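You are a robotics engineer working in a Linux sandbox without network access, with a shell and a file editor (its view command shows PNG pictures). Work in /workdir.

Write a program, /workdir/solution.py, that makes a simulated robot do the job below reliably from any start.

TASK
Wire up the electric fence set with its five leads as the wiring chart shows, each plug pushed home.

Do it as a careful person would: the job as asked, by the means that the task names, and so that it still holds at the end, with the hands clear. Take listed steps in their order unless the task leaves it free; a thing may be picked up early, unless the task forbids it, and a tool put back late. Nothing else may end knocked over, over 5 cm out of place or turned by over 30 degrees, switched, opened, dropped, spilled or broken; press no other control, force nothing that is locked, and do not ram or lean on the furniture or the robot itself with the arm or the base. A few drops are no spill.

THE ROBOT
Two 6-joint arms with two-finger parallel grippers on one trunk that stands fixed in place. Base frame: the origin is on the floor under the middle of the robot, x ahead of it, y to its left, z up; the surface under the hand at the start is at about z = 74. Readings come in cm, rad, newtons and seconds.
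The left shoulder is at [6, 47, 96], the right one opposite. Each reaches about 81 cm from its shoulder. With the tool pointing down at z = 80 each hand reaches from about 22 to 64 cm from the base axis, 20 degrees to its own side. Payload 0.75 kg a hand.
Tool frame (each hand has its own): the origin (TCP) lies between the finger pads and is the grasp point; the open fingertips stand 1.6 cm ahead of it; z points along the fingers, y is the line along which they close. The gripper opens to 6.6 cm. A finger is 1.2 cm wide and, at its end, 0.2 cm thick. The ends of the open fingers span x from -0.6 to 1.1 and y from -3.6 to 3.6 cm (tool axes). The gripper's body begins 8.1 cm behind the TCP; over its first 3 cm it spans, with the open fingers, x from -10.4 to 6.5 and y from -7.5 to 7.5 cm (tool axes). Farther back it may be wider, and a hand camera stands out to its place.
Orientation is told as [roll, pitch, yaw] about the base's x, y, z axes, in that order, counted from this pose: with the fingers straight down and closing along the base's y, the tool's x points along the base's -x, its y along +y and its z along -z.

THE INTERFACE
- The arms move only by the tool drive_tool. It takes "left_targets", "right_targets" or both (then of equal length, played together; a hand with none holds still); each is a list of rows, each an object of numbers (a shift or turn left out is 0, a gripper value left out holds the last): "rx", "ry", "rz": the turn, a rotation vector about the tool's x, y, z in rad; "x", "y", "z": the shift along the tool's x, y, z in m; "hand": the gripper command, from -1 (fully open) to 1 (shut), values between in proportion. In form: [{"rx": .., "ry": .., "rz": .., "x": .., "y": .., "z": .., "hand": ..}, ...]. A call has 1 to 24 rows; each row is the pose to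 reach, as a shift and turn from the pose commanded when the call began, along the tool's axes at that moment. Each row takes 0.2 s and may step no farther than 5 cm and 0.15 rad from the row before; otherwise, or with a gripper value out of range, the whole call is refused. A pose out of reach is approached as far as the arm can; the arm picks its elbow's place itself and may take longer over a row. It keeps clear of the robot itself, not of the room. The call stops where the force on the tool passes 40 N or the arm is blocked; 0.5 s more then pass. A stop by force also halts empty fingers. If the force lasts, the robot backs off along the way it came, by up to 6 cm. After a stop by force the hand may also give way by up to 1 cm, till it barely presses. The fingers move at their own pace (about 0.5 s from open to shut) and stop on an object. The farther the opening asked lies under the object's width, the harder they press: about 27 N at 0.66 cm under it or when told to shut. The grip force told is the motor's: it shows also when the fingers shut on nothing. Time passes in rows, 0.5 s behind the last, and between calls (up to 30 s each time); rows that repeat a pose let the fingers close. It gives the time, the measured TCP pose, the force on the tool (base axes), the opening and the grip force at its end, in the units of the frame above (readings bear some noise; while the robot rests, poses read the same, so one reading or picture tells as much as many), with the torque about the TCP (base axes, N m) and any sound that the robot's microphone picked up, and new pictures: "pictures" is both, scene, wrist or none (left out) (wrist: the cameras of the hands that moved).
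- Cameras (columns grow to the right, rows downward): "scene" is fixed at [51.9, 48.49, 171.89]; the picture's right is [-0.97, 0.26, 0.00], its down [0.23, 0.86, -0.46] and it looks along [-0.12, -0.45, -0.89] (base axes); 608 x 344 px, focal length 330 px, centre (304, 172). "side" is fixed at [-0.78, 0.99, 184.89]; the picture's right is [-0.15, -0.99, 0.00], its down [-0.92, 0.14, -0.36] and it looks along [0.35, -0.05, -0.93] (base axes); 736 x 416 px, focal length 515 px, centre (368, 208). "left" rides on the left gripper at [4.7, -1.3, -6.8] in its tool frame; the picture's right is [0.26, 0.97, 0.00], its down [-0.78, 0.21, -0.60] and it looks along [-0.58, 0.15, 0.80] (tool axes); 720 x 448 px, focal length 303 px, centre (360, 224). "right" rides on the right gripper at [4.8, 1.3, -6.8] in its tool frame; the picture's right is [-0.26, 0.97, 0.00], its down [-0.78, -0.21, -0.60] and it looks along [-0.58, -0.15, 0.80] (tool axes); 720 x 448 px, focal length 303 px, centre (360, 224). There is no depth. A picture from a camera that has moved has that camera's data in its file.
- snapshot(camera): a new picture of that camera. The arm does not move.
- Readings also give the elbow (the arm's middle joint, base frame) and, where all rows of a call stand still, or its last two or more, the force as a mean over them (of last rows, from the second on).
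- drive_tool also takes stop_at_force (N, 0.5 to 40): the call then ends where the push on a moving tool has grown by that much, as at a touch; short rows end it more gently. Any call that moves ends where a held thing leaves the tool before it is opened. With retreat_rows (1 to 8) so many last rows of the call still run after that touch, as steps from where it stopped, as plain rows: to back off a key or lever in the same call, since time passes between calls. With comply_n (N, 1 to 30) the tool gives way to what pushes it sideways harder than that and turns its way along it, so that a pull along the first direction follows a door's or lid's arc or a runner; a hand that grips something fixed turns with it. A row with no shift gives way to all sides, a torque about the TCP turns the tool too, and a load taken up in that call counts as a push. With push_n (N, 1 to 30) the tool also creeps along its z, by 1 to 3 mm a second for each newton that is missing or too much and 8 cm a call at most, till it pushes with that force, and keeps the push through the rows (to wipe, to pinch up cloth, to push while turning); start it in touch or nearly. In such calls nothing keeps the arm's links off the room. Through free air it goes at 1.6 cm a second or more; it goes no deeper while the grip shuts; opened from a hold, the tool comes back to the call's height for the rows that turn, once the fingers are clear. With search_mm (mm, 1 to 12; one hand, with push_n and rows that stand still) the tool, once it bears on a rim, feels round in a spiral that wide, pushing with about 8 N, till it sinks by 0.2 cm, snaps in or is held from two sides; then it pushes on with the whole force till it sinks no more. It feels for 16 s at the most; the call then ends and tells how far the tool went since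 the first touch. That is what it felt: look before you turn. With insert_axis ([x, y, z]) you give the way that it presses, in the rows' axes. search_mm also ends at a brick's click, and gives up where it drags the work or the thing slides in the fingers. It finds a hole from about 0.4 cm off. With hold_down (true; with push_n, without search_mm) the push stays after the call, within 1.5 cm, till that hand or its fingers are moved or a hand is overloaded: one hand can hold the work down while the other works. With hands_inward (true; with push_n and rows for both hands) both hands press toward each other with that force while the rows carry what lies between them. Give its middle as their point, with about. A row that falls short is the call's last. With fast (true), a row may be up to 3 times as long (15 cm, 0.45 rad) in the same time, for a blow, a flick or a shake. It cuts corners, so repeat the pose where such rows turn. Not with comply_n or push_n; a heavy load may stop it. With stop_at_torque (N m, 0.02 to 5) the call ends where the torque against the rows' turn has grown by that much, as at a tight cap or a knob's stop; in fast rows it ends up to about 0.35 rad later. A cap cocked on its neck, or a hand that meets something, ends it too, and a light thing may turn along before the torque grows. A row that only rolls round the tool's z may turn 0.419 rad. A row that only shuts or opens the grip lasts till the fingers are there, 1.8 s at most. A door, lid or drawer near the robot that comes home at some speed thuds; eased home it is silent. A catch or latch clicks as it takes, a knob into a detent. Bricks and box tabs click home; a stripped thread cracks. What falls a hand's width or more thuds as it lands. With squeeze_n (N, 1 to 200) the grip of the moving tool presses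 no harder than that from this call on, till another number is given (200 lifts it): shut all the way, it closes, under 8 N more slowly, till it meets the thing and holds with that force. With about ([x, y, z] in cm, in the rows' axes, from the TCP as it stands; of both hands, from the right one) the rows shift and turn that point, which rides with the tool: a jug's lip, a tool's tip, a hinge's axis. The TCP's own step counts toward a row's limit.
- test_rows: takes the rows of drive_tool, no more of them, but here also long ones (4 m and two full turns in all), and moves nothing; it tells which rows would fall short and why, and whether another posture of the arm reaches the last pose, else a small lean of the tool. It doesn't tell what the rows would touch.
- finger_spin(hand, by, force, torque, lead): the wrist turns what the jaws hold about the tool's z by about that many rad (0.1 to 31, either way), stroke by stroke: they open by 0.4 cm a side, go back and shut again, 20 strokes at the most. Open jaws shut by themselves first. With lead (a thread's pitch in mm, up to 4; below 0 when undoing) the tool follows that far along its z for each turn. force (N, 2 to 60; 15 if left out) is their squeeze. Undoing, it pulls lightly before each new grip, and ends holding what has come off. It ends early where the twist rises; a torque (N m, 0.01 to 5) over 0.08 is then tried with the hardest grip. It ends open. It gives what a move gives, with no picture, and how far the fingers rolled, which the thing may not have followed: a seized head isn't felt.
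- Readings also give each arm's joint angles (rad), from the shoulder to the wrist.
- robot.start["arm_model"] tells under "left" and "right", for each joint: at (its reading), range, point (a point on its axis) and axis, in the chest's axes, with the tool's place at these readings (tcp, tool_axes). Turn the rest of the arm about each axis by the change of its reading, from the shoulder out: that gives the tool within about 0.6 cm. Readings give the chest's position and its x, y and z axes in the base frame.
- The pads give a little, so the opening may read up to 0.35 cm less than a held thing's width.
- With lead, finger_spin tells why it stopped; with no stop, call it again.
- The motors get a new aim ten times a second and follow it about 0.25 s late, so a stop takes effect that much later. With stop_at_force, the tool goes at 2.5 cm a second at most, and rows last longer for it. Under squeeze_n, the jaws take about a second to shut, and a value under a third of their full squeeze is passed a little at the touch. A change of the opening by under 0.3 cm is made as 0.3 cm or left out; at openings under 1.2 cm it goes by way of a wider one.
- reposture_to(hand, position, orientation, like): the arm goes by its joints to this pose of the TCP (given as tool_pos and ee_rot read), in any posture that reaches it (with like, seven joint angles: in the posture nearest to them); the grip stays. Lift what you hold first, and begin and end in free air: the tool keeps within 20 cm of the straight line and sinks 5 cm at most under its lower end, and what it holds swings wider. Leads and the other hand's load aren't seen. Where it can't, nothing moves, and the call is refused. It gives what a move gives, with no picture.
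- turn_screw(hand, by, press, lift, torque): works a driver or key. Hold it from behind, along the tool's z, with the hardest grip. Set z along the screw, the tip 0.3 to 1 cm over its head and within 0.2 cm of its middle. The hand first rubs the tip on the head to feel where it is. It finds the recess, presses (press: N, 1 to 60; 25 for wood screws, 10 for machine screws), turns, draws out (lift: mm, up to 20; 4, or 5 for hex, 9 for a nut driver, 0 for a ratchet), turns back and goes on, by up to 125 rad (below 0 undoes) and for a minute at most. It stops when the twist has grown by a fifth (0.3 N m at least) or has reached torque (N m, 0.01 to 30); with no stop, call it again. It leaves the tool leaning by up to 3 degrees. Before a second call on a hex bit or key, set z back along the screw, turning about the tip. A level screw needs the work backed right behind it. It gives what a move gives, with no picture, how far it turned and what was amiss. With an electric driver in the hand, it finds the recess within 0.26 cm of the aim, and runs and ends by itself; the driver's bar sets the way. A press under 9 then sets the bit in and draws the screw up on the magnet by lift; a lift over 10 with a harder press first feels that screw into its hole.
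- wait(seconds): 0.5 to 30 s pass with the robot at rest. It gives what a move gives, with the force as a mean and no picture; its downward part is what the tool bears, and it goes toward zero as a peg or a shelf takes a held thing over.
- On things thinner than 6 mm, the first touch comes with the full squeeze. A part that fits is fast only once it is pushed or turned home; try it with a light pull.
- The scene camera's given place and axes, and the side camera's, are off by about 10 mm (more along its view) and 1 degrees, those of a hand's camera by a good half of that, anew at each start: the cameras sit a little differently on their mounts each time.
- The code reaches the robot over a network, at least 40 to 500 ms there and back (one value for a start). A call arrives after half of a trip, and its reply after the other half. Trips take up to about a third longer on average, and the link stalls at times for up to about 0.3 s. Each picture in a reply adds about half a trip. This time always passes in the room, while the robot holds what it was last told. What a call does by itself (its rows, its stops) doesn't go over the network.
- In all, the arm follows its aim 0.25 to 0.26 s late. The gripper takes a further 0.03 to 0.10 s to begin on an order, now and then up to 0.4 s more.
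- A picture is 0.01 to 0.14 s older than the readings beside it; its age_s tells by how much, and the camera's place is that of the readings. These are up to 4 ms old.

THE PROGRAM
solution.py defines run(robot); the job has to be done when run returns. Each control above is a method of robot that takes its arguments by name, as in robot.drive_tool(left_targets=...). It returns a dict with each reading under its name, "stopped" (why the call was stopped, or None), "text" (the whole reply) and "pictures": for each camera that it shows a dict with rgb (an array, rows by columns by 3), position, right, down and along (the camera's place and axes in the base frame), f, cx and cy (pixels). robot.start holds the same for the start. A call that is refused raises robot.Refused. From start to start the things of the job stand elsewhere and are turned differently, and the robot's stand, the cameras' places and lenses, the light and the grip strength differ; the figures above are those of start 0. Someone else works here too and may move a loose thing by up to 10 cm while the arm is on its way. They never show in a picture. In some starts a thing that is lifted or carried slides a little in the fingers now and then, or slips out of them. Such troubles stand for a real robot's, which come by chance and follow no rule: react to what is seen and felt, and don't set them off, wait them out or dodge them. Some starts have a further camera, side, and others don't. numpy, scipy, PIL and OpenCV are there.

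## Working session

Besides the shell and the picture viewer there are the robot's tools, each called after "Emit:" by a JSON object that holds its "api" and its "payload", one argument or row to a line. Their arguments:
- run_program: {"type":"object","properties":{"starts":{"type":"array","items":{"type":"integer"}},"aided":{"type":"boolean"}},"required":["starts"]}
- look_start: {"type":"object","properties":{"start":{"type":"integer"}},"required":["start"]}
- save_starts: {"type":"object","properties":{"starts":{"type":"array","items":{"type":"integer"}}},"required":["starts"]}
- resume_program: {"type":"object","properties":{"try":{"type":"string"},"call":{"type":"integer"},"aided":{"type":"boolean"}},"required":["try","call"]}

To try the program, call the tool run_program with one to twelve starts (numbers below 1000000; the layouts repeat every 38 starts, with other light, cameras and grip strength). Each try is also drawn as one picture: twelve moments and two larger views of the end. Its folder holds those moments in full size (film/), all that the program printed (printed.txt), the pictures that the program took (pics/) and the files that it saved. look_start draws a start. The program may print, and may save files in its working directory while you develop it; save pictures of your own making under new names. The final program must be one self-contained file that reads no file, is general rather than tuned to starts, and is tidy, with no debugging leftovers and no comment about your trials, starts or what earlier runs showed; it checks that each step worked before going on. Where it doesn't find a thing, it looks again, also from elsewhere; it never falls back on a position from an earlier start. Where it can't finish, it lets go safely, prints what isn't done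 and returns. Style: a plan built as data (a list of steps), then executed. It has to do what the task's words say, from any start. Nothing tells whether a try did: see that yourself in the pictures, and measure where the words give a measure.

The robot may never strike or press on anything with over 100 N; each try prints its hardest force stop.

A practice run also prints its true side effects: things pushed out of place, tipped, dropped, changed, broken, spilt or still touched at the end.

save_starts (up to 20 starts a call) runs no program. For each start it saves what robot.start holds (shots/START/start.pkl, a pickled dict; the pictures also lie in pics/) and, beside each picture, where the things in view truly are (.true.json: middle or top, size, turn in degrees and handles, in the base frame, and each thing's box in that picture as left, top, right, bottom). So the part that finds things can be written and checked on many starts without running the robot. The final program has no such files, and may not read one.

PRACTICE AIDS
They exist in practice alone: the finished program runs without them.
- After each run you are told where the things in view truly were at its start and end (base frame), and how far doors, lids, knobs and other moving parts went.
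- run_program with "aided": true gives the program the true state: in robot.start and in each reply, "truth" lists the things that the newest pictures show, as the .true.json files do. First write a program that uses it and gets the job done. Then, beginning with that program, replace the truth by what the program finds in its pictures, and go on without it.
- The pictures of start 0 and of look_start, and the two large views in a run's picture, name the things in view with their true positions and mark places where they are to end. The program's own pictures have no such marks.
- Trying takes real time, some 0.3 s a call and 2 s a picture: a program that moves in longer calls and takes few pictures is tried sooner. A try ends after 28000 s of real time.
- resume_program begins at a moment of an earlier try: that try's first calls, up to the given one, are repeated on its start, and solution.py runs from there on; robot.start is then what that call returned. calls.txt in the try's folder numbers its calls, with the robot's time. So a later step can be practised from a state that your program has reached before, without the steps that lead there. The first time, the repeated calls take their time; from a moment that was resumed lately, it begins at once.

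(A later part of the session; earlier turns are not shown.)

```bash
cd /workdir && wc -l src/p*.py && cat src/p1.py
```

```text
  143 src/p1.py
  571 src/p2.py
  200 src/p3.py
  205 src/p4.py
  587 src/p5.py
 1706 total
"""Wire up the electric fence set: five leads, ten plugs, each pushed home.

Lengths are in cm and angles in rad unless a name says otherwise. Everything is found with the
hand cameras. A plug is picked with the gripper leaning back over its cord, stood upright, lined
up with the socket in the picture, lowered into the hole and pushed until it snaps.
"""
import collections
import itertools
from dataclasses import dataclass, replace

import cv2
import numpy as np
from scipy.optimize import least_squares
from scipy.spatial.transform import Rotation

# ------------------------------------------------------------------------------------- geometry

X_AXIS, Z_AXIS = np.eye(3)[[0, 2]]
FINGERS_DOWN = np.diag([-1.0, 1.0, -1.0])


def norm(v):
    return np.linalg.norm(v, axis=-1)


def unit(v):
    return v / norm(v)[..., None]


def dot(a, b):
    return (a * b).sum(-1, keepdims=True)


def rotation(vector):
    return Rotation.from_rotvec(vector).as_matrix()


def rotation_vector(matrix):
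    return Rotation.from_matrix(matrix).as_rotvec()


def grid(*spans):
    """All combinations of the given values, one a row."""
    return np.array(list(itertools.product(*spans)), float)


def about(axis, angle):
    """Rotation matrices about the coordinate axis 0, 1 or 2, for any array of angles."""
    i, j = (axis + 1) % 3, (axis + 2) % 3
    matrix = np.zeros(np.shape(angle) + (3, 3))
    matrix[..., axis, axis] = 1
    matrix[..., i, i] = matrix[..., j, j] = np.cos(angle)
    matrix[..., j, i] = np.sin(angle)
    matrix[..., i, j] = -np.sin(angle)
    return matrix


def turn_onto(a, b):
    """The shortest rotation that takes the direction a to the direction b."""
    axis = np.cross(a, b)
    return rotation(axis / (norm(axis) + 1e-12) * np.arctan2(norm(axis), a @ b))


def heading(angle):
    return np.stack([np.cos(angle), np.sin(angle), np.zeros_like(angle)], -1)


def facing(yaw_degrees, pitch_degrees):
    return about(2, np.radians(yaw_degrees)) @ about(1, np.radians(pitch_degrees)) @ FINGERS_DOWN


# ----------------------------------------------------------------------------------- kinematics

UPPER_ARM, ELBOW_BEND, FOREARM, HAND = np.hypot(30, 6), np.arctan2(6, 30), 30.0, 20.0
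SHOULDER = {"left": np.array([6.0, 47, 96]), "right": np.array([6.0, -47, 96])}
JOINT_SIGN = {"left": np.array([-1, 1, 1, -1, 1, -1]), "right": np.ones(6)}
# The wrist is kept bent to one side, since the arm cannot be steered through a straight wrist.
JOINT_LOW = np.array([-3.054, -1.815, 0.035, -3.054, 0.14, -3.054])
JOINT_HIGH = np.array([3.054, 1.222, 3.107, 3.054, 2.199, 3.054])
JOINT_PLAY = np.array([3, 18.5, 8, 3, 4, 0.5]) * 1e-3  # how far friction holds a joint back
JOINT_STIFFNESS = np.array([146, 205, 300, 40, 85, 14])  # N m for each rad that it is held back


def forward(side, joints):
    """The tool's place and axes, and the elbow's place, for any array of postures."""
    q = np.moveaxis(joints * JOINT_SIGN[side], -1, 0)
    waist = about(2, q[0])
    elbow = SHOULDER[side] + UPPER_ARM * (waist @ about(1, q[1] + ELBOW_BEND))[..., 2]
    forearm = waist @ about(1, q[1] + q[2])
    axes = forearm @ about(2, q[3]) @ about(1, q[4]) @ about(2, q[5])
    return elbow + FOREARM * forearm[..., 2] + HAND * axes[..., 2], axes, elbow


def inverse(side, place, axes):
    """The postures for any array of tool poses; NaN where one is too far."""
    wrist = place - HAND * axes[..., 2] - SHOULDER[side]
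    span = norm(wrist)
    span = np.where((span > 12) & (span < UPPER_ARM + FOREARM - 0.05), span, np.nan)
    slope = np.arctan2(norm(wrist[..., :2]), wrist[..., 2])
    waist = np.arctan2(wrist[..., 1], wrist[..., 0])
    upper = slope - np.arccos((UPPER_ARM**2 + span**2 - FOREARM**2) / (2 * UPPER_ARM * span))
    lower = slope + np.arccos((FOREARM**2 + span**2 - UPPER_ARM**2) / (2 * FOREARM * span))
    rest = np.swapaxes(about(2, waist) @ about(1, lower), -1, -2) @ axes
    joints = [waist, upper - ELBOW_BEND, lower - upper + ELBOW_BEND,
              np.arctan2(rest[..., 1, 2], rest[..., 0, 2]),
              np.arccos(np.clip(rest[..., 2, 2], -1, 1)),
              np.arctan2(rest[..., 2, 1], -rest[..., 2, 0])]
    return np.stack(np.broadcast_arrays(*joints), -1) * JOINT_SIGN[side]


def strides(side, postures):
    """How far the tool shifts and turns from each posture to the next."""
    places, axes, _ = forward(side, np.array(postures))
    turns = rotation_vector(axes[1:] @ np.swapaxes(axes[:-1], 1, 2))
    return norm(np.diff(places, axis=0)), norm(turns)


def wrist_turn(one, other):
    """How far the wrist's joints turn between postures; very far for an impossible one."""
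    return np.nan_to_num(abs(one - other)[..., 3:].sum(-1), nan=1e4)


def jacobian(side, joints, point=np.zeros(3)):
    """How a point of the tool shifts, and how the tool turns, with each joint."""
    place, axes, _ = forward(side, joints + 1e-5 * np.eye(7, 6))
    spot = place + axes @ point
    return np.hstack([spot[:6] - spot[6], rotation_vector(axes[:6] @ axes[6].T)]).T / 1e-5


def swing(side, start, end, count=24):
    """Postures from start to end: the tool point goes straight, the wrist joints turn evenly."""
    share = np.linspace(0, 1, count + 1)[:, None]
    first, last = forward(side, np.array([start, end]))[0]
    wanted, joints = first + share * (last - first), start + share * (end - start)
    for _ in range(8):
        place = forward(side, joints[:, None] + 1e-4 * np.eye(4, 6) * [[1], [1], [1], [0]])[0]
        slope = (place[:, :3] - place[:, 3:]) / 1e-4
        normal = slope @ np.swapaxes(slope, 1, 2) + 4 * np.eye(3)
        step = np.linalg.solve(normal, slope @ (wanted - place[:, 3])[..., None])[..., 0]
        joints[:, :3] += np.clip(step, -0.25, 0.25)
    return joints
```

```bash
cd /workdir && cat src/p2.py
```

```text
# ------------------------------------------------------------------- pictures and outline fitting


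@dataclass
class Calibration:
    """The joints' true angles less their readings, and the camera's pose in the tool's frame."""
    offsets: np.ndarray
    camera: np.ndarray
    camera_axes: np.ndarray

    def corrected(self, by):
        """With six more offsets, and the camera turned round the fingertips by three angles."""
        turn, tips = rotation(by[6:]), np.array([FINGER_MIDDLE, 0, FINGER_END])
        return Calibration(self.offsets + by[:6], tips + turn @ (self.camera - tips),
                           turn @ self.camera_axes)


class View:
    """One picture of a hand camera. faint is the gradient at which an edge counts half."""

    def __init__(self, picture, arm, faint):
        self.arm, self.readings, self.opening = arm, arm.readings, arm.opening
        self.focal = picture["f"]
        self.centre = np.array([picture["cx"], picture["cy"]]) - 0.5
        self.image = cv2.GaussianBlur(picture["rgb"].astype(np.float32), (0, 0), 0.7)
        self.size = np.array(self.image.shape[1::-1])
        self.faint, self.edge_maps = faint, {}
        self.locate(arm.calibration)

    def locate(self, calibration):
        """Places the picture in the base frame."""
        joints = self.readings + calibration.offsets
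        self.tool_place, self.tool_axes, _ = forward(self.arm.side, joints)
        self.place = self.tool_place + self.tool_axes @ calibration.camera
        self.axes = self.tool_axes @ calibration.camera_axes
        return self

    def project(self, points):
        local = (points - self.place) @ self.axes
        return local[..., :2] / np.maximum(local[..., 2:], 0.5) * self.focal + self.centre

    def inside(self, pixels):
        return ((pixels >= 1) & (pixels <= self.size - 2)).all(-1)

    @staticmethod
    def sample(image, pixels):
        flat = pixels.reshape(-1, pixels.shape[-2], 2).astype(np.float32)
        values = cv2.remap(image, flat[..., 0], flat[..., 1], cv2.INTER_LINEAR,
                           borderMode=cv2.BORDER_REPLICATE)
        return values.reshape(pixels.shape[:-1] + image.shape[2:])

    def colours_at(self, places):
        """The colours of an array of places, and which of them are in view."""
        pixels = self.project(places)
        free = self.sample(self.past_fingers(), pixels) > 0
        return self.sample(self.image, pixels), self.inside(pixels) & free

    def plan_view(self, height, low, high, step):
        """The picture as a map of a level plane: places, their colours, and which are in view."""
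        x, y = np.meshgrid(np.arange(low[0], high[0], step), np.arange(low[1], high[1], step),
                           indexing="ij")
        places = np.dstack([x, y, np.full(x.shape, height)])
        return places, *self.colours_at(places)

    def past_fingers(self):
        """A mask of the pixels that the fingers leave free."""
        mask = np.ones(self.image.shape[:2], np.uint8)
        for side in (-1, 1):
            corners = finger_corners(self.opening, side, (0, 5.5))
            pixels = self.project(self.tool_place + corners @ self.tool_axes.T)
            cv2.fillConvexPoly(mask, cv2.convexHull(pixels.astype(np.int32)), 0)
        return cv2.erode(mask, np.ones((5, 5)))

    def outline(self, points, tangents):
        """Pixels and normals of outline points."""
        pixels = self.project(points)
        along = unit(self.project(points + 0.01 * tangents) - pixels + 1e-9)
        return pixels, np.stack([along[..., 1], -along[..., 0]], -1)

    def support(self, outline, blur=0.7):
        """For each outline point, how well an edge of its direction shows there (-1 to 1)."""
        if blur not in self.edge_maps:
            gx, gy = (cv2.Sobel(self.image, -1, *order) / 8 for order in ((1, 0), (0, 1)))
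            xx, xy, yy = (gx * gx).sum(2), (gx * gy).sum(2), (gy * gy).sum(2)
            doubled = np.dstack([xx - yy, 2 * xy]) / (xx + yy + self.faint**2)[..., None]
            self.edge_maps[blur] = cv2.GaussianBlur(doubled, (0, 0), blur)
        pixels, normals = self.outline(*outline)
        found, nx, ny = self.sample(self.edge_maps[blur], pixels), normals[..., 0], normals[..., 1]
        agreement = found[..., 0] * (nx * nx - ny * ny) + found[..., 1] * 2 * nx * ny
        return agreement * self.inside(pixels)

    def nearest_edges(self, pixels, normals, reach):
        """Offset and strength of the best edge across each outline point."""
        offsets = np.arange(-reach - 1, reach + 1.01, 0.25)
        profile = self.sample(self.image, pixels[:, None] + offsets[:, None] * normals[:, None])
        strength, offsets = norm(profile[:, 4:] - profile[:, :-4]), offsets[2:-2]
        middle = strength[:, 1:-1]
        peak = (middle >= strength[:, 2:]) & (middle > strength[:, :-2])
        merit = np.sqrt(middle) * peak * np.exp(-0.5 * (offsets[1:-1] / reach) ** 2)
        rows, best = np.arange(len(pixels)), np.clip(merit.argmax(1) + 1, 2, len(offsets) - 3)
        before, top, after = (strength[rows, best + k] for k in (-2, 0, 2))
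        fine = np.clip(0.5 * (before - after) / np.minimum(before - 2 * top + after, -1e-3), -1, 1)
        return offsets[best] + 0.5 * fine, top * (merit.max(1) > 0) * self.inside(pixels)


def search_outline(views, model, spread, count=500, seed=0):
    """Coarse search for the parameters at which model(parameters, view) lies on edges."""
    random, spread = np.random.default_rng(seed), np.array(spread)
    trials = random.normal(0, 1, (3 * count, len(spread))) * spread
    trials[0] = 0
    for blur in (3, 2, 2, 1.5, 1, 1, 0.7):
        merit = np.mean([view.support(model(trials, view), blur).mean(-1) for view in views], 0)
        merit -= 0.004 * ((trials / spread) ** 2).sum(1)
        best = trials[np.argsort(-merit)[:count // 20]]
        one, other = best[random.integers(len(best), size=(2, count))]
        trials = (best.repeat(20, 0) + 0.5 * (one - other) * random.random((count, 1))
                  + random.normal(0, 0.02, one.shape) * spread)
        trials[0] = best[0]
    return trials[0]


def fit_outline(views, model, start, spread, reaches=(4, 3, 2, 2, 1.5, 1.5)):
    """Robust fit of a model's outline to the edges near it. Gives parameters and their support."""
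    values, prior = np.array(start, float), 1 / np.array(spread) ** 2
    for reach in reaches:
        offsets, strengths, slopes = [], [], []
        for view in views:
            points, tangents = model(values + 1e-4 * np.eye(len(values) + 1, len(values)), view)
            pixels, normals = view.outline(points[-1], tangents[-1])
            offset, strength = view.nearest_edges(pixels, normals, reach)
            offsets.append(offset)
            strengths.append(strength / (1.25 * view.faint))
            slopes.append(((view.project(points[:-1]) - pixels) * normals).sum(-1).T / 1e-4)
        offset, strength, slope = map(np.concatenate, (offsets, strengths, slopes))
        step = np.zeros(len(values))
        for power in (1, 1, 2, 2, 2, 2):
            miss = (offset - slope @ step) / (reach / 4)
            weight = strength**2 / (strength**2 + 1) / (1 + miss**2) ** power / 0.4**2
            step = np.linalg.solve(slope.T @ (weight[:, None] * slope) + np.diag(prior),
                                   slope.T @ (weight * offset) - prior * values)
        values = values + step
    return values, np.mean([view.support(model(values[None], view)).mean() for view in views])


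# ------------------------------------------------------------------------------ camera and fingers

FINGER_END, FINGER_MIDDLE, FINGER_HALF_WIDTH = 1.6, 0.25, 0.48  # tool z and x of a fingertip


def finger_corners(opening, side, depths):
    """The corners of one finger's cross-sections at some depths behind its tip (tool axes)."""
    depth, outer, edge = grid(depths, (0, 1), (1, -1)).T
    out = opening / 2 - 0.02 + np.where(outer, 0.26 + 0.44 * depth, 0.05 * depth)
    return np.column_stack([FINGER_MIDDLE + edge * (FINGER_HALF_WIDTH + 0.21 * depth), side * out,
                            FINGER_END - depth])


def finger_outline(shift, view):
    """The outline of both fingertips for a camera that sits off by shift (tool axes)."""
    camera = (view.place - view.tool_place) @ view.tool_axes
    edges = []
    for side in (-1, 1):
        corners = finger_corners(view.opening, side, (0, 3))
        inner_face_shows = side * camera[1] < 0 or view.opening > 5
        pairs = ((2, 6), (0, 1), (1, 5)) if inner_face_shows else ((2, 6),)
        edges += [(corners[i], corners[j] - corners[i]) for i, j in pairs]
    share = np.linspace(0.08, 0.92, 14)[:, None]
    points = np.vstack([start + share * run for start, run in edges])
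    tangents = np.vstack([np.tile(run, (len(share), 1)) for _, run in edges]) @ view.tool_axes.T
    points = view.tool_place + (points - shift[:, None]) @ view.tool_axes.T
    return points, np.broadcast_to(tangents, points.shape)


def find_camera_mount(views):
    """Where the camera truly sits, from the fingertips at several openings, and the support."""
    axes, spread = views[0].arm.calibration.camera_axes, (0.42, 0.42, 0.8)

    def model(shift, view):
        return finger_outline(shift @ axes.T, view)

    shift, support = fit_outline(views, model, search_outline(views, model, spread), spread)
    return axes @ shift, support


# ------------------------------------------------------------------------------------ the board

TABLE, SOCKET_TOP = 74.0, 80.22  # heights
TABLE_EDGE = 20.0  # x
RING_RADIUS, HOLE_RADIUS = 1.11, 0.366
# The sockets from the robot's left to its right: name, distance along the row, and the warmth
# (red less blue, over their sum) of the box that carries it.
SOCKETS = [
    ("PAINEL SOL", 0.0, 0.05),
    ("BATERIA 12 V", 10.5, 0.05),
    ("REGULADOR SOL", 21.3, -0.45),
    ("REGULADOR BAT", 26.5, -0.45),
    ("REGULADOR CARGA", 31.7, -0.45),
    ("ELETRIFICADOR 12 V", 40.8, 0.7),
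    ("ELETRIFICADOR CERCA", 47.5, 0.7),
    ("ELETRIFICADOR TERRA", 53.2, 0.7),
    ("TESTE CERCA", 64.0, 0.12),
    ("TESTE TERRA", 70.0, 0.12),
]
SOCKET_NAMES, ROW, BOX_WARMTH = (np.array(column) for column in zip(*SOCKETS))
NOMINAL_BOARD = np.array([55.0, 27, 0])  # only for keeping clear of it till it has been seen


def socket_row(board):
    """The sockets' places for a board at (x, y of the first socket, turn)."""
    return np.array([board[0], board[1], SOCKET_TOP]) + np.outer(ROW, heading(board[2] - np.pi / 2))


def find_dark_dots(view, height, low, high):
    """Places and merits of what looks like a socket's hole on a level plane, the best first."""
    places, colours, seen = view.plan_view(height, low, high, 0.1)
    grey = cv2.GaussianBlur((colours.min(2) + colours.mean(2)) / 2, (0, 0), 0.8)
    reach = norm(np.moveaxis(np.mgrid[-12:13, -12:13], 0, -1))
    ring = ((reach > 6.5) & (reach < 8.5)).astype(np.uint8)
    darkest, brightest = cv2.erode(grey, ring), cv2.dilate(grey, ring)
    merit = (darkest - grey - 0.5 * (brightest - darkest)) / (brightest + 30) * seen
    peaks = np.argwhere((merit == cv2.dilate(merit, np.ones((15, 15)))) & (merit > 0.06))
    peaks = tuple(peaks[np.argsort(-merit[tuple(peaks.T)])[:16]].T)
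    return places[peaks], merit[peaks]


def colour_around(view, centres, radius):
    """The median colour on a level circle round each centre."""
    circle = radius * heading(np.linspace(0, 2 * np.pi, 16, endpoint=False))
    return np.median(view.sample(view.image, view.project(centres[..., None, :] + circle)), -2)


def identify_sockets(view):
    """Which socket shows at which pixel, from the row's spacing and the boxes' colours."""
    spots, merit = find_dark_dots(view, SOCKET_TOP, (42, -62), (70, 45))
    if len(spots) < 4:
        return {}
    red, _, blue = colour_around(view, spots, 1.6).T
    off_colour = (red - blue) / (red + blue + 20) - BOX_WARMTH[:, None]
    vote = np.minimum(merit / 0.25, 1) * (0.2 + np.exp(-(off_colour / 0.3) ** 2))
    best, found = 3.5, {}
    for a, b in itertools.permutations(spots, 2):
        if a[1] - b[1] < 8 or abs(a[0] - b[0]) > 0.2 * (a[1] - b[1]):
            continue
        for i, j in itertools.combinations(range(len(ROW)), 2):
            stretch = np.log(norm(a - b) / (ROW[j] - ROW[i]))
            if abs(stretch) > 0.2:
                continue
            miss = norm((a + np.outer((ROW - ROW[i]) / (ROW[j] - ROW[i]), b - a))[:, None] - spots)
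            total = (np.exp(-0.5 * (miss / 0.6) ** 2) * vote).max(1).sum() - 20 * stretch**2
            if total > best:
                best = total
                found = {k: view.project(spots[row.argmin()])
                         for k, row in enumerate(miss) if row.min() < 1.1}
    return found


def fit_board(sightings):
    """The board's place and each arm's calibration, from views and the sockets seen in them."""
    arms = list(dict.fromkeys(view.arm for view, _ in sightings))
    errors = np.radians([1, 0.6, 0.8, 2.5, 1.5, 2.5, 0.5, 0.5, 0.5])  # of joints and camera
    spread = np.r_[50, 50, 0.02, np.tile(errors, len(arms))]

    def solution(values):
        return values[:3] + NOMINAL_BOARD, {arm: arm.calibration.corrected(by) for arm, by
                                            in zip(arms, values[3:].reshape(-1, 9))}

    def misses(values):
        board, calibrations = solution(values)
        row = socket_row(board)
        pixels = [view.locate(calibrations[view.arm]).project(row[list(seen)]) - list(seen.values())
                  for view, seen in sightings]
        return np.r_[values / spread, np.concatenate(pixels).ravel() / 1.2]

    rough = least_squares(misses, np.zeros(len(spread))).x
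    fit = least_squares(misses, rough, loss="soft_l1")
    log("   fit: median miss %.2f px, max %.1f" % (np.median(abs(fit.fun[len(spread):])) * 1.2, abs(fit.fun[len(spread):]).max() * 1.2), np.degrees(fit.x[3:]))  #D
    return solution(fit.x)


def ring_outline(centre):
    """The rim of a socket's ring and of its dark hole."""
    angles = np.r_[np.arange(48) / 48, np.arange(24) / 24] * 2 * np.pi
    radius, height = np.repeat([[RING_RADIUS, 0], [HOLE_RADIUS, 0.035]], [48, 24], 0).T[..., None]
    points = centre[..., None, :] + height * Z_AXIS + radius * heading(angles)
    return points, np.broadcast_to(heading(angles + np.pi / 2), points.shape)


def find_ring(view, centre, spread):
    """A socket's centre near the given one, and the merit of the find."""
    def model(shift, _):
        return ring_outline(centre + shift)

    def fitted(start):
        shift, support = fit_outline([view], model, start, spread)
        hole, ring = (colour_around(view, centre + shift, radius).mean() for radius in (0.15, 0.75))
        log("     ring candidate", centre + shift, "support %.2f dark %.2f" % (support, 1 - hole / (ring + 10)))  #D
        return centre + shift, support * np.clip(2 - 2 * hole / (ring + 10), 0, 1)

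    reach = 5 * np.array(spread[:2])
    dots, _ = find_dark_dots(view, centre[2], centre[:2] - reach - 1, centre[:2] + reach + 1)
    starts = [shift for shift in dots - centre if (abs(shift[:2]) < reach).all()][:2]
    starts.append(search_outline([view], model, spread))
    return max(map(fitted, starts), key=lambda result: result[1])


# ------------------------------------------------------------------------------------ the plugs

PIN_LENGTH, PIN_RADIUS, BODY_LENGTH, BODY_RADIUS, BOOT_LENGTH = 2.99, 0.309, 2.585, 0.685, 1.0
DIPS = (0, -0.3, 0.45, 0.9)  # the slants at which a loose plug is looked for
# hue and its tolerance in degrees, and the least saturation
HUES = {"yellow": (56, 20, 0.22), "blue": (220, 22, 0.3), "red": (1, 14, 0.45),
        "green": (120, 45, 0.25)}


@dataclass
class Plug:
    """front is where the pin leaves the body; axis points to the pin's tip."""
    front: np.ndarray
    axis: np.ndarray
    merit: float = 0.0
    seen_from: np.ndarray = None

    def at(self, distance):
        return self.front + distance * self.axis

    @property
    def middle(self):
        return self.at(-BODY_LENGTH / 2)

    @property
    def rear(self):
        return self.at(-BODY_LENGTH - BOOT_LENGTH)

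    @property
    def tip(self):
        return self.at(PIN_LENGTH)

    @property
    def dip(self):
        return np.arcsin(-self.axis[2])

    @property
    def plane(self):
        """The normal of the plane through the axis and the camera that saw it."""
        return unit(np.cross(self.middle - self.seen_from, self.axis))

    @property
    def floor(self):
        """The height of its lowest point."""
        return self.middle[2] - BODY_RADIUS - rise_at(self.dip)

    def raised(self, by):
        """The same sighting, slid along the line of sight to another height."""
        sight = self.middle - self.seen_from
        return replace(self, front=self.front + sight * by / sight[2])

    def dipped(self, dip):
        """The same plug, turned about its middle to another slant."""
        axis = np.cos(dip) * unit(self.axis * [1, 1, 0]) - np.sin(dip) * Z_AXIS
        return replace(self, front=self.middle + axis * BODY_LENGTH / 2, axis=axis)

    def settled(self):
        """The same sighting, resting on its ground if it seems to be near it or under it."""
        gap = self.floor - ground_under(self.middle)
        return self.raised(-gap) if gap < 0.4 else self


def ground_under(point):
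    """The height of what a loose plug at a point lies on: the table, or the top of a box."""
    return SOCKET_TOP if point[2] > SOCKET_TOP - 0.5 else TABLE


def plug_outline(front, axis, camera):
    """The outline of pin, body and boot as seen from camera, for any array of poses."""
    front, axis = front[..., None, :], axis[..., None, :]
    ahead = dot(camera - front, axis)
    toward = camera - front - ahead * axis
    distance, toward = norm(toward)[..., None], unit(toward)
    across = np.cross(axis, toward)
    boot = np.linspace(0.2, 0.85, 5)
    along = np.r_[np.linspace(0.15, PIN_LENGTH - 0.42, 16),
                  np.linspace(-0.15, 0.15 - BODY_LENGTH, 16),
                  -BODY_LENGTH - boot * BOOT_LENGTH][:, None]
    radius = np.r_[[PIN_RADIUS] * 16, [BODY_RADIUS] * 16, 0.4 - 0.13 * boot][:, None]
    lean = np.minimum(radius / distance, 1)
    middle = front + along * axis + radius * lean * toward
    parts = [(middle + side * radius * np.sqrt(1 - lean**2) * across, axis + 0 * along)
             for side in (-1, 1)]
    angles = np.linspace(-1, 1, 10)[:, None]
    cos, sin = np.cos(angles), np.sin(angles)
    for at, faces_camera in ((0, ahead > 0), (-BODY_LENGTH, ahead < -BODY_LENGTH)):
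        rim = np.where(faces_camera, -toward, toward)
        parts.append((front + at * axis + BODY_RADIUS * (cos * rim + sin * across),
                      cos * across - sin * rim))
    ball = front + (PIN_LENGTH - PIN_RADIUS) * axis
    onward = np.cross(across, unit(camera - ball))
    parts.append((ball + PIN_RADIUS * (sin * across - cos * onward), cos * across + sin * onward))
    return tuple(np.concatenate(part, -2) for part in zip(*parts))


def fit_plug(view, plug, across, spread, seeds=0, above=0.0):
    """A plug's pose near the given one, with its support as merit.

    spread: shift along the axis, across it (the given way) and the third way; tilt both ways.
    above: the height under which the plug is hidden.
    """
    shown = plug_outline(plug.front, plug.axis, view.place)[0][:, 2] > above
    third = unit(np.cross(plug.axis, across))
    frame = np.array([plug.axis, np.cross(third, plug.axis), third])

    def pose(values):
        return plug.front + values[..., :3] @ frame, unit(plug.axis + values[..., 3:] @ frame[1:])

    def model(values, _):
        return [part[..., shown, :] for part in plug_outline(*pose(values), view.place)]

    starts = [np.zeros(5)] + [search_outline([view], model, spread, seed=k) for k in range(seeds)]
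    values, support = max((fit_outline([view], model, start, spread) for start in starts),
                          key=lambda result: result[1])
    return Plug(*pose(values), support, view.place)


def seating_gap(view, hole):
    """How high a plug stands over the ring of its socket, and the support of that reading."""
    points, tangents = plug_outline(hole, -Z_AXIS, view.place)
    shown = points[:, 2] > hole[2] - 0.01
    rim, rim_tangents = (part[:48] for part in ring_outline(hole))
    toward = unit((view.place - hole) * [1, 1, 0])
    free = (rim - hole) @ toward > -0.5
    lifted = np.r_[np.ones(shown.sum()), np.zeros(free.sum())][:, None] * Z_AXIS
    points = np.vstack([points[shown], rim[free]])
    tangents = np.vstack([tangents[shown], rim_tangents[free]])

    def fitted(gap):
        def model(values, _):
            moved = points + values[..., None, :3] + (gap + values[..., None, 3:]) * lifted
            return moved, np.broadcast_to(tangents, moved.shape)

        spread = (0.15, 0.15, 0.15, 0.25)
        values, support = fit_outline([view], model, search_outline([view], model, spread), spread)
        log("     gap candidate", values[:3], "%.2f support %.2f" % (gap + values[3], support))  #D
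        return gap + values[3], support

    return max(map(fitted, np.arange(0, PIN_LENGTH - 0.5, 0.6)), key=lambda result: result[1])


def likeness(colours, seen, colour):
    """How much each pixel looks like a plug's colour, like its grey pin and like its black boot."""
    def against_wood(part):
        weight = wood + 1e-3
        return part * cv2.blur(weight, (61, 61)) / cv2.blur(wood * part + 5e-4, (61, 61))

    hue, saturation, value = np.moveaxis(cv2.cvtColor(colours / 255, cv2.COLOR_RGB2HSV), -1, 0)
    wood = np.float32(seen & (hue > 12) & (hue < 48) & (saturation > 0.15))
    grey = np.clip((0.8 - against_wood(saturation)) / 0.25, 0, 1)
    black = grey * np.clip((0.9 - against_wood(value)) / 0.28, 0, 1)
    if colour == "black":
        return black, grey, black
    middle, tolerance, least = HUES[colour]
    off = abs((hue - middle + 180) % 360 - 180) / tolerance
    body = np.clip((1 - off) / 0.35, 0, 1) * np.clip((saturation - least) / 0.1 + 0.5, 0, 1)
    return body, grey, black


def cord_shows(views, colour, one, other):
    """The least share of its width that the cord between two places on the table shows anywhere.

    It is next to nothing where another cord lies on top.
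    """
    across = np.outer(np.arange(-6, 6, 0.08), unit(np.cross(other - one, Z_AXIS)))
    places = np.linspace(one, other, 200)[:, None] + across
    shares = np.ma.masked_all((len(views), len(places)))
    for row, view in enumerate(views):
        colours, seen = view.colours_at(places)
        widths, whole = likeness(colours, seen, colour)[0].sum(1), seen[:, 25:-25].all(1)
        if whole.sum() > 40 and np.median(widths[whole]) > 1:
            shares[row, whole] = widths[whole] / np.median(widths[whole])
    return np.ma.median(shares, 0).filled(1).min()


class PlugFinder:
    """A picture as a map of where plugs of one colour lie on a level floor, within a rectangle."""
    STEP = 0.125

    def __init__(self, view, colour, low, high, floor):
        self.view, self.height = view, floor + BODY_RADIUS
        self.places, colours, seen = view.plan_view(self.height, low - 5, high + 5, self.STEP)
        body, self.grey, self.black = np.float32(likeness(colours, seen, colour)) * seen
        gaps = cv2.getStructuringElement(cv2.MORPH_ELLIPSE, (7, 7))
        self.body, self.seen = cv2.morphologyEx(body, cv2.MORPH_CLOSE, gaps), np.float32(seen)
        self.within = ((self.places[..., :2] >= low) & (self.places[..., :2] <= high)).all(-1)

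    def blobs(self):
        """The middles of patches of the colour that are about as large as a plug's body."""
        near, far = (cv2.GaussianBlur(self.body, (0, 0), cm / self.STEP) for cm in (0.45, 1.2))
        blob = near - far
        peaks = (blob == cv2.dilate(blob, np.ones((17, 17)))) & (blob > 0.25) & self.within
        return self.places[peaks][np.argsort(-blob[peaks])]

    def colour_merit(self, fronts, axes):
        """How well the colours suit plugs in these poses; 0 where they do not."""
        camera = self.view.place
        sides = unit(np.cross(fronts - camera, axes))

        def mean(image, alongs, acrosses=(0,)):
            along, across = grid(alongs, acrosses).T[..., None]
            rays = fronts[:, None] + along * axes[:, None] + across * sides[:, None] - camera
            spots = camera + rays * (self.height - camera[2]) / np.minimum(rays[..., 2:], -0.1)
            return View.sample(image, (spots - self.places[0, 0])[..., 1::-1] / self.STEP).mean(1)

        length, pin = np.linspace(-2.4, -0.25, 6), np.linspace(0.9, 2.7, 6)
        body = mean(self.body, length, (-0.45, 0, 0.45)) - mean(self.body, length, (-1.2, 1.2))
        metal = mean(self.grey, pin, (-0.15, 0.15)) - mean(self.grey, pin, (-0.9, 0.9))
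        cord = mean(self.body, pin) + mean(self.body, (3.6, 4.0))
        boot = mean(self.black, (-3.0, -3.3)) - mean(self.black, (0.4, 0.7))
        ends = 0.4 * metal - 0.25 * cord + 0.3 * boot
        in_view = mean(self.seen, np.linspace(-3, 2, 6), (-0.7, 0.7)) > 0.7
        return (body + ends) * (in_view & (body > 0.45) & (ends > 0.08))

    def fit(self, plug, spread, least=0.0):
        """The pose near a plug's that suits edges and colours best; edges may be a shadow's.

        least is the colour merit that is granted in any case.
        """
        across, fits = unit(np.cross(plug.middle - self.view.place, plug.axis)), []
        for seeds in (0, 1):
            fit = fit_plug(self.view, plug, across, spread, seeds)
            colours = max(least, self.colour_merit(fit.front[None], fit.axis[None])[0])
            log("     candidate", fit.middle, fit.axis, "dip %.2f colour %.2f support %.2f" % (plug.dip, colours, fit.merit))  #D
            fits.append(replace(fit, merit=fit.merit * colours * (fit.merit > 0.27)))
        return by_merit(fits)[0]

    def readings(self, blob, dip):
        """The best fits of a plug at one slant to a blob, pointing either way."""
        turn, slide, sway = grid(np.radians(range(0, 360, 6)), np.linspace(-0.9, 0.9, 7),
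                                 (-0.15, 0, 0.15)).T[..., None]
        ray, axes = blob - self.view.place, np.cos(dip) * heading(turn[:, 0]) - np.sin(dip) * Z_AXIS
        fronts = (blob + ray / ray[2] * rise_at(dip) + (slide + BODY_LENGTH / 2) * axes
                  + sway * unit(np.cross(ray, axes)))
        merits = self.colour_merit(fronts, axes)
        reversed_ones = np.cos(turn[:, 0] - turn[merits.argmax()]) < 0
        for k in {merits.argmax(), (merits * reversed_ones).argmax()}:
            if merits[k] > 0.75 * merits.max():
                spread = (0.4, 0.3, 0.3 + 1.2 * abs(dip), 0.12, 0.06 + 0.25 * abs(dip))
                plug = self.fit(Plug(fronts[k], axes[k]), spread)
                if plug.merit > 0 and abs(plug.dip - dip) < 0.4:
                    yield replace(plug, merit=plug.merit * (1 - 0.2 * abs(dip)))

    def find(self, dips, possible=lambda place: True):
        """The plugs in view at places where there may be one, the most certain first."""
        return distinct(plug for blob in itertools.islice(filter(possible, self.blobs()), 8)
                        for dip in dips for plug in self.readings(blob, dip))


def rise_at(dip):
    """How high the cord holds the middle of a slanting plug that rests on its pin or its boot."""
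    return max(0, 4 * np.sin(dip) - 0.4, -2.8 * np.sin(dip) - 0.25)


def by_merit(plugs):
    return sorted(plugs, key=lambda plug: -plug.merit)


def distinct(plugs):
    """The most certain of each group of sightings of one plug."""
    kept = []
    for plug in by_merit(plugs):
        if all(norm((plug.middle - other.middle)[:2]) > 4 for other in kept):
            kept.append(plug)
    return kept
```

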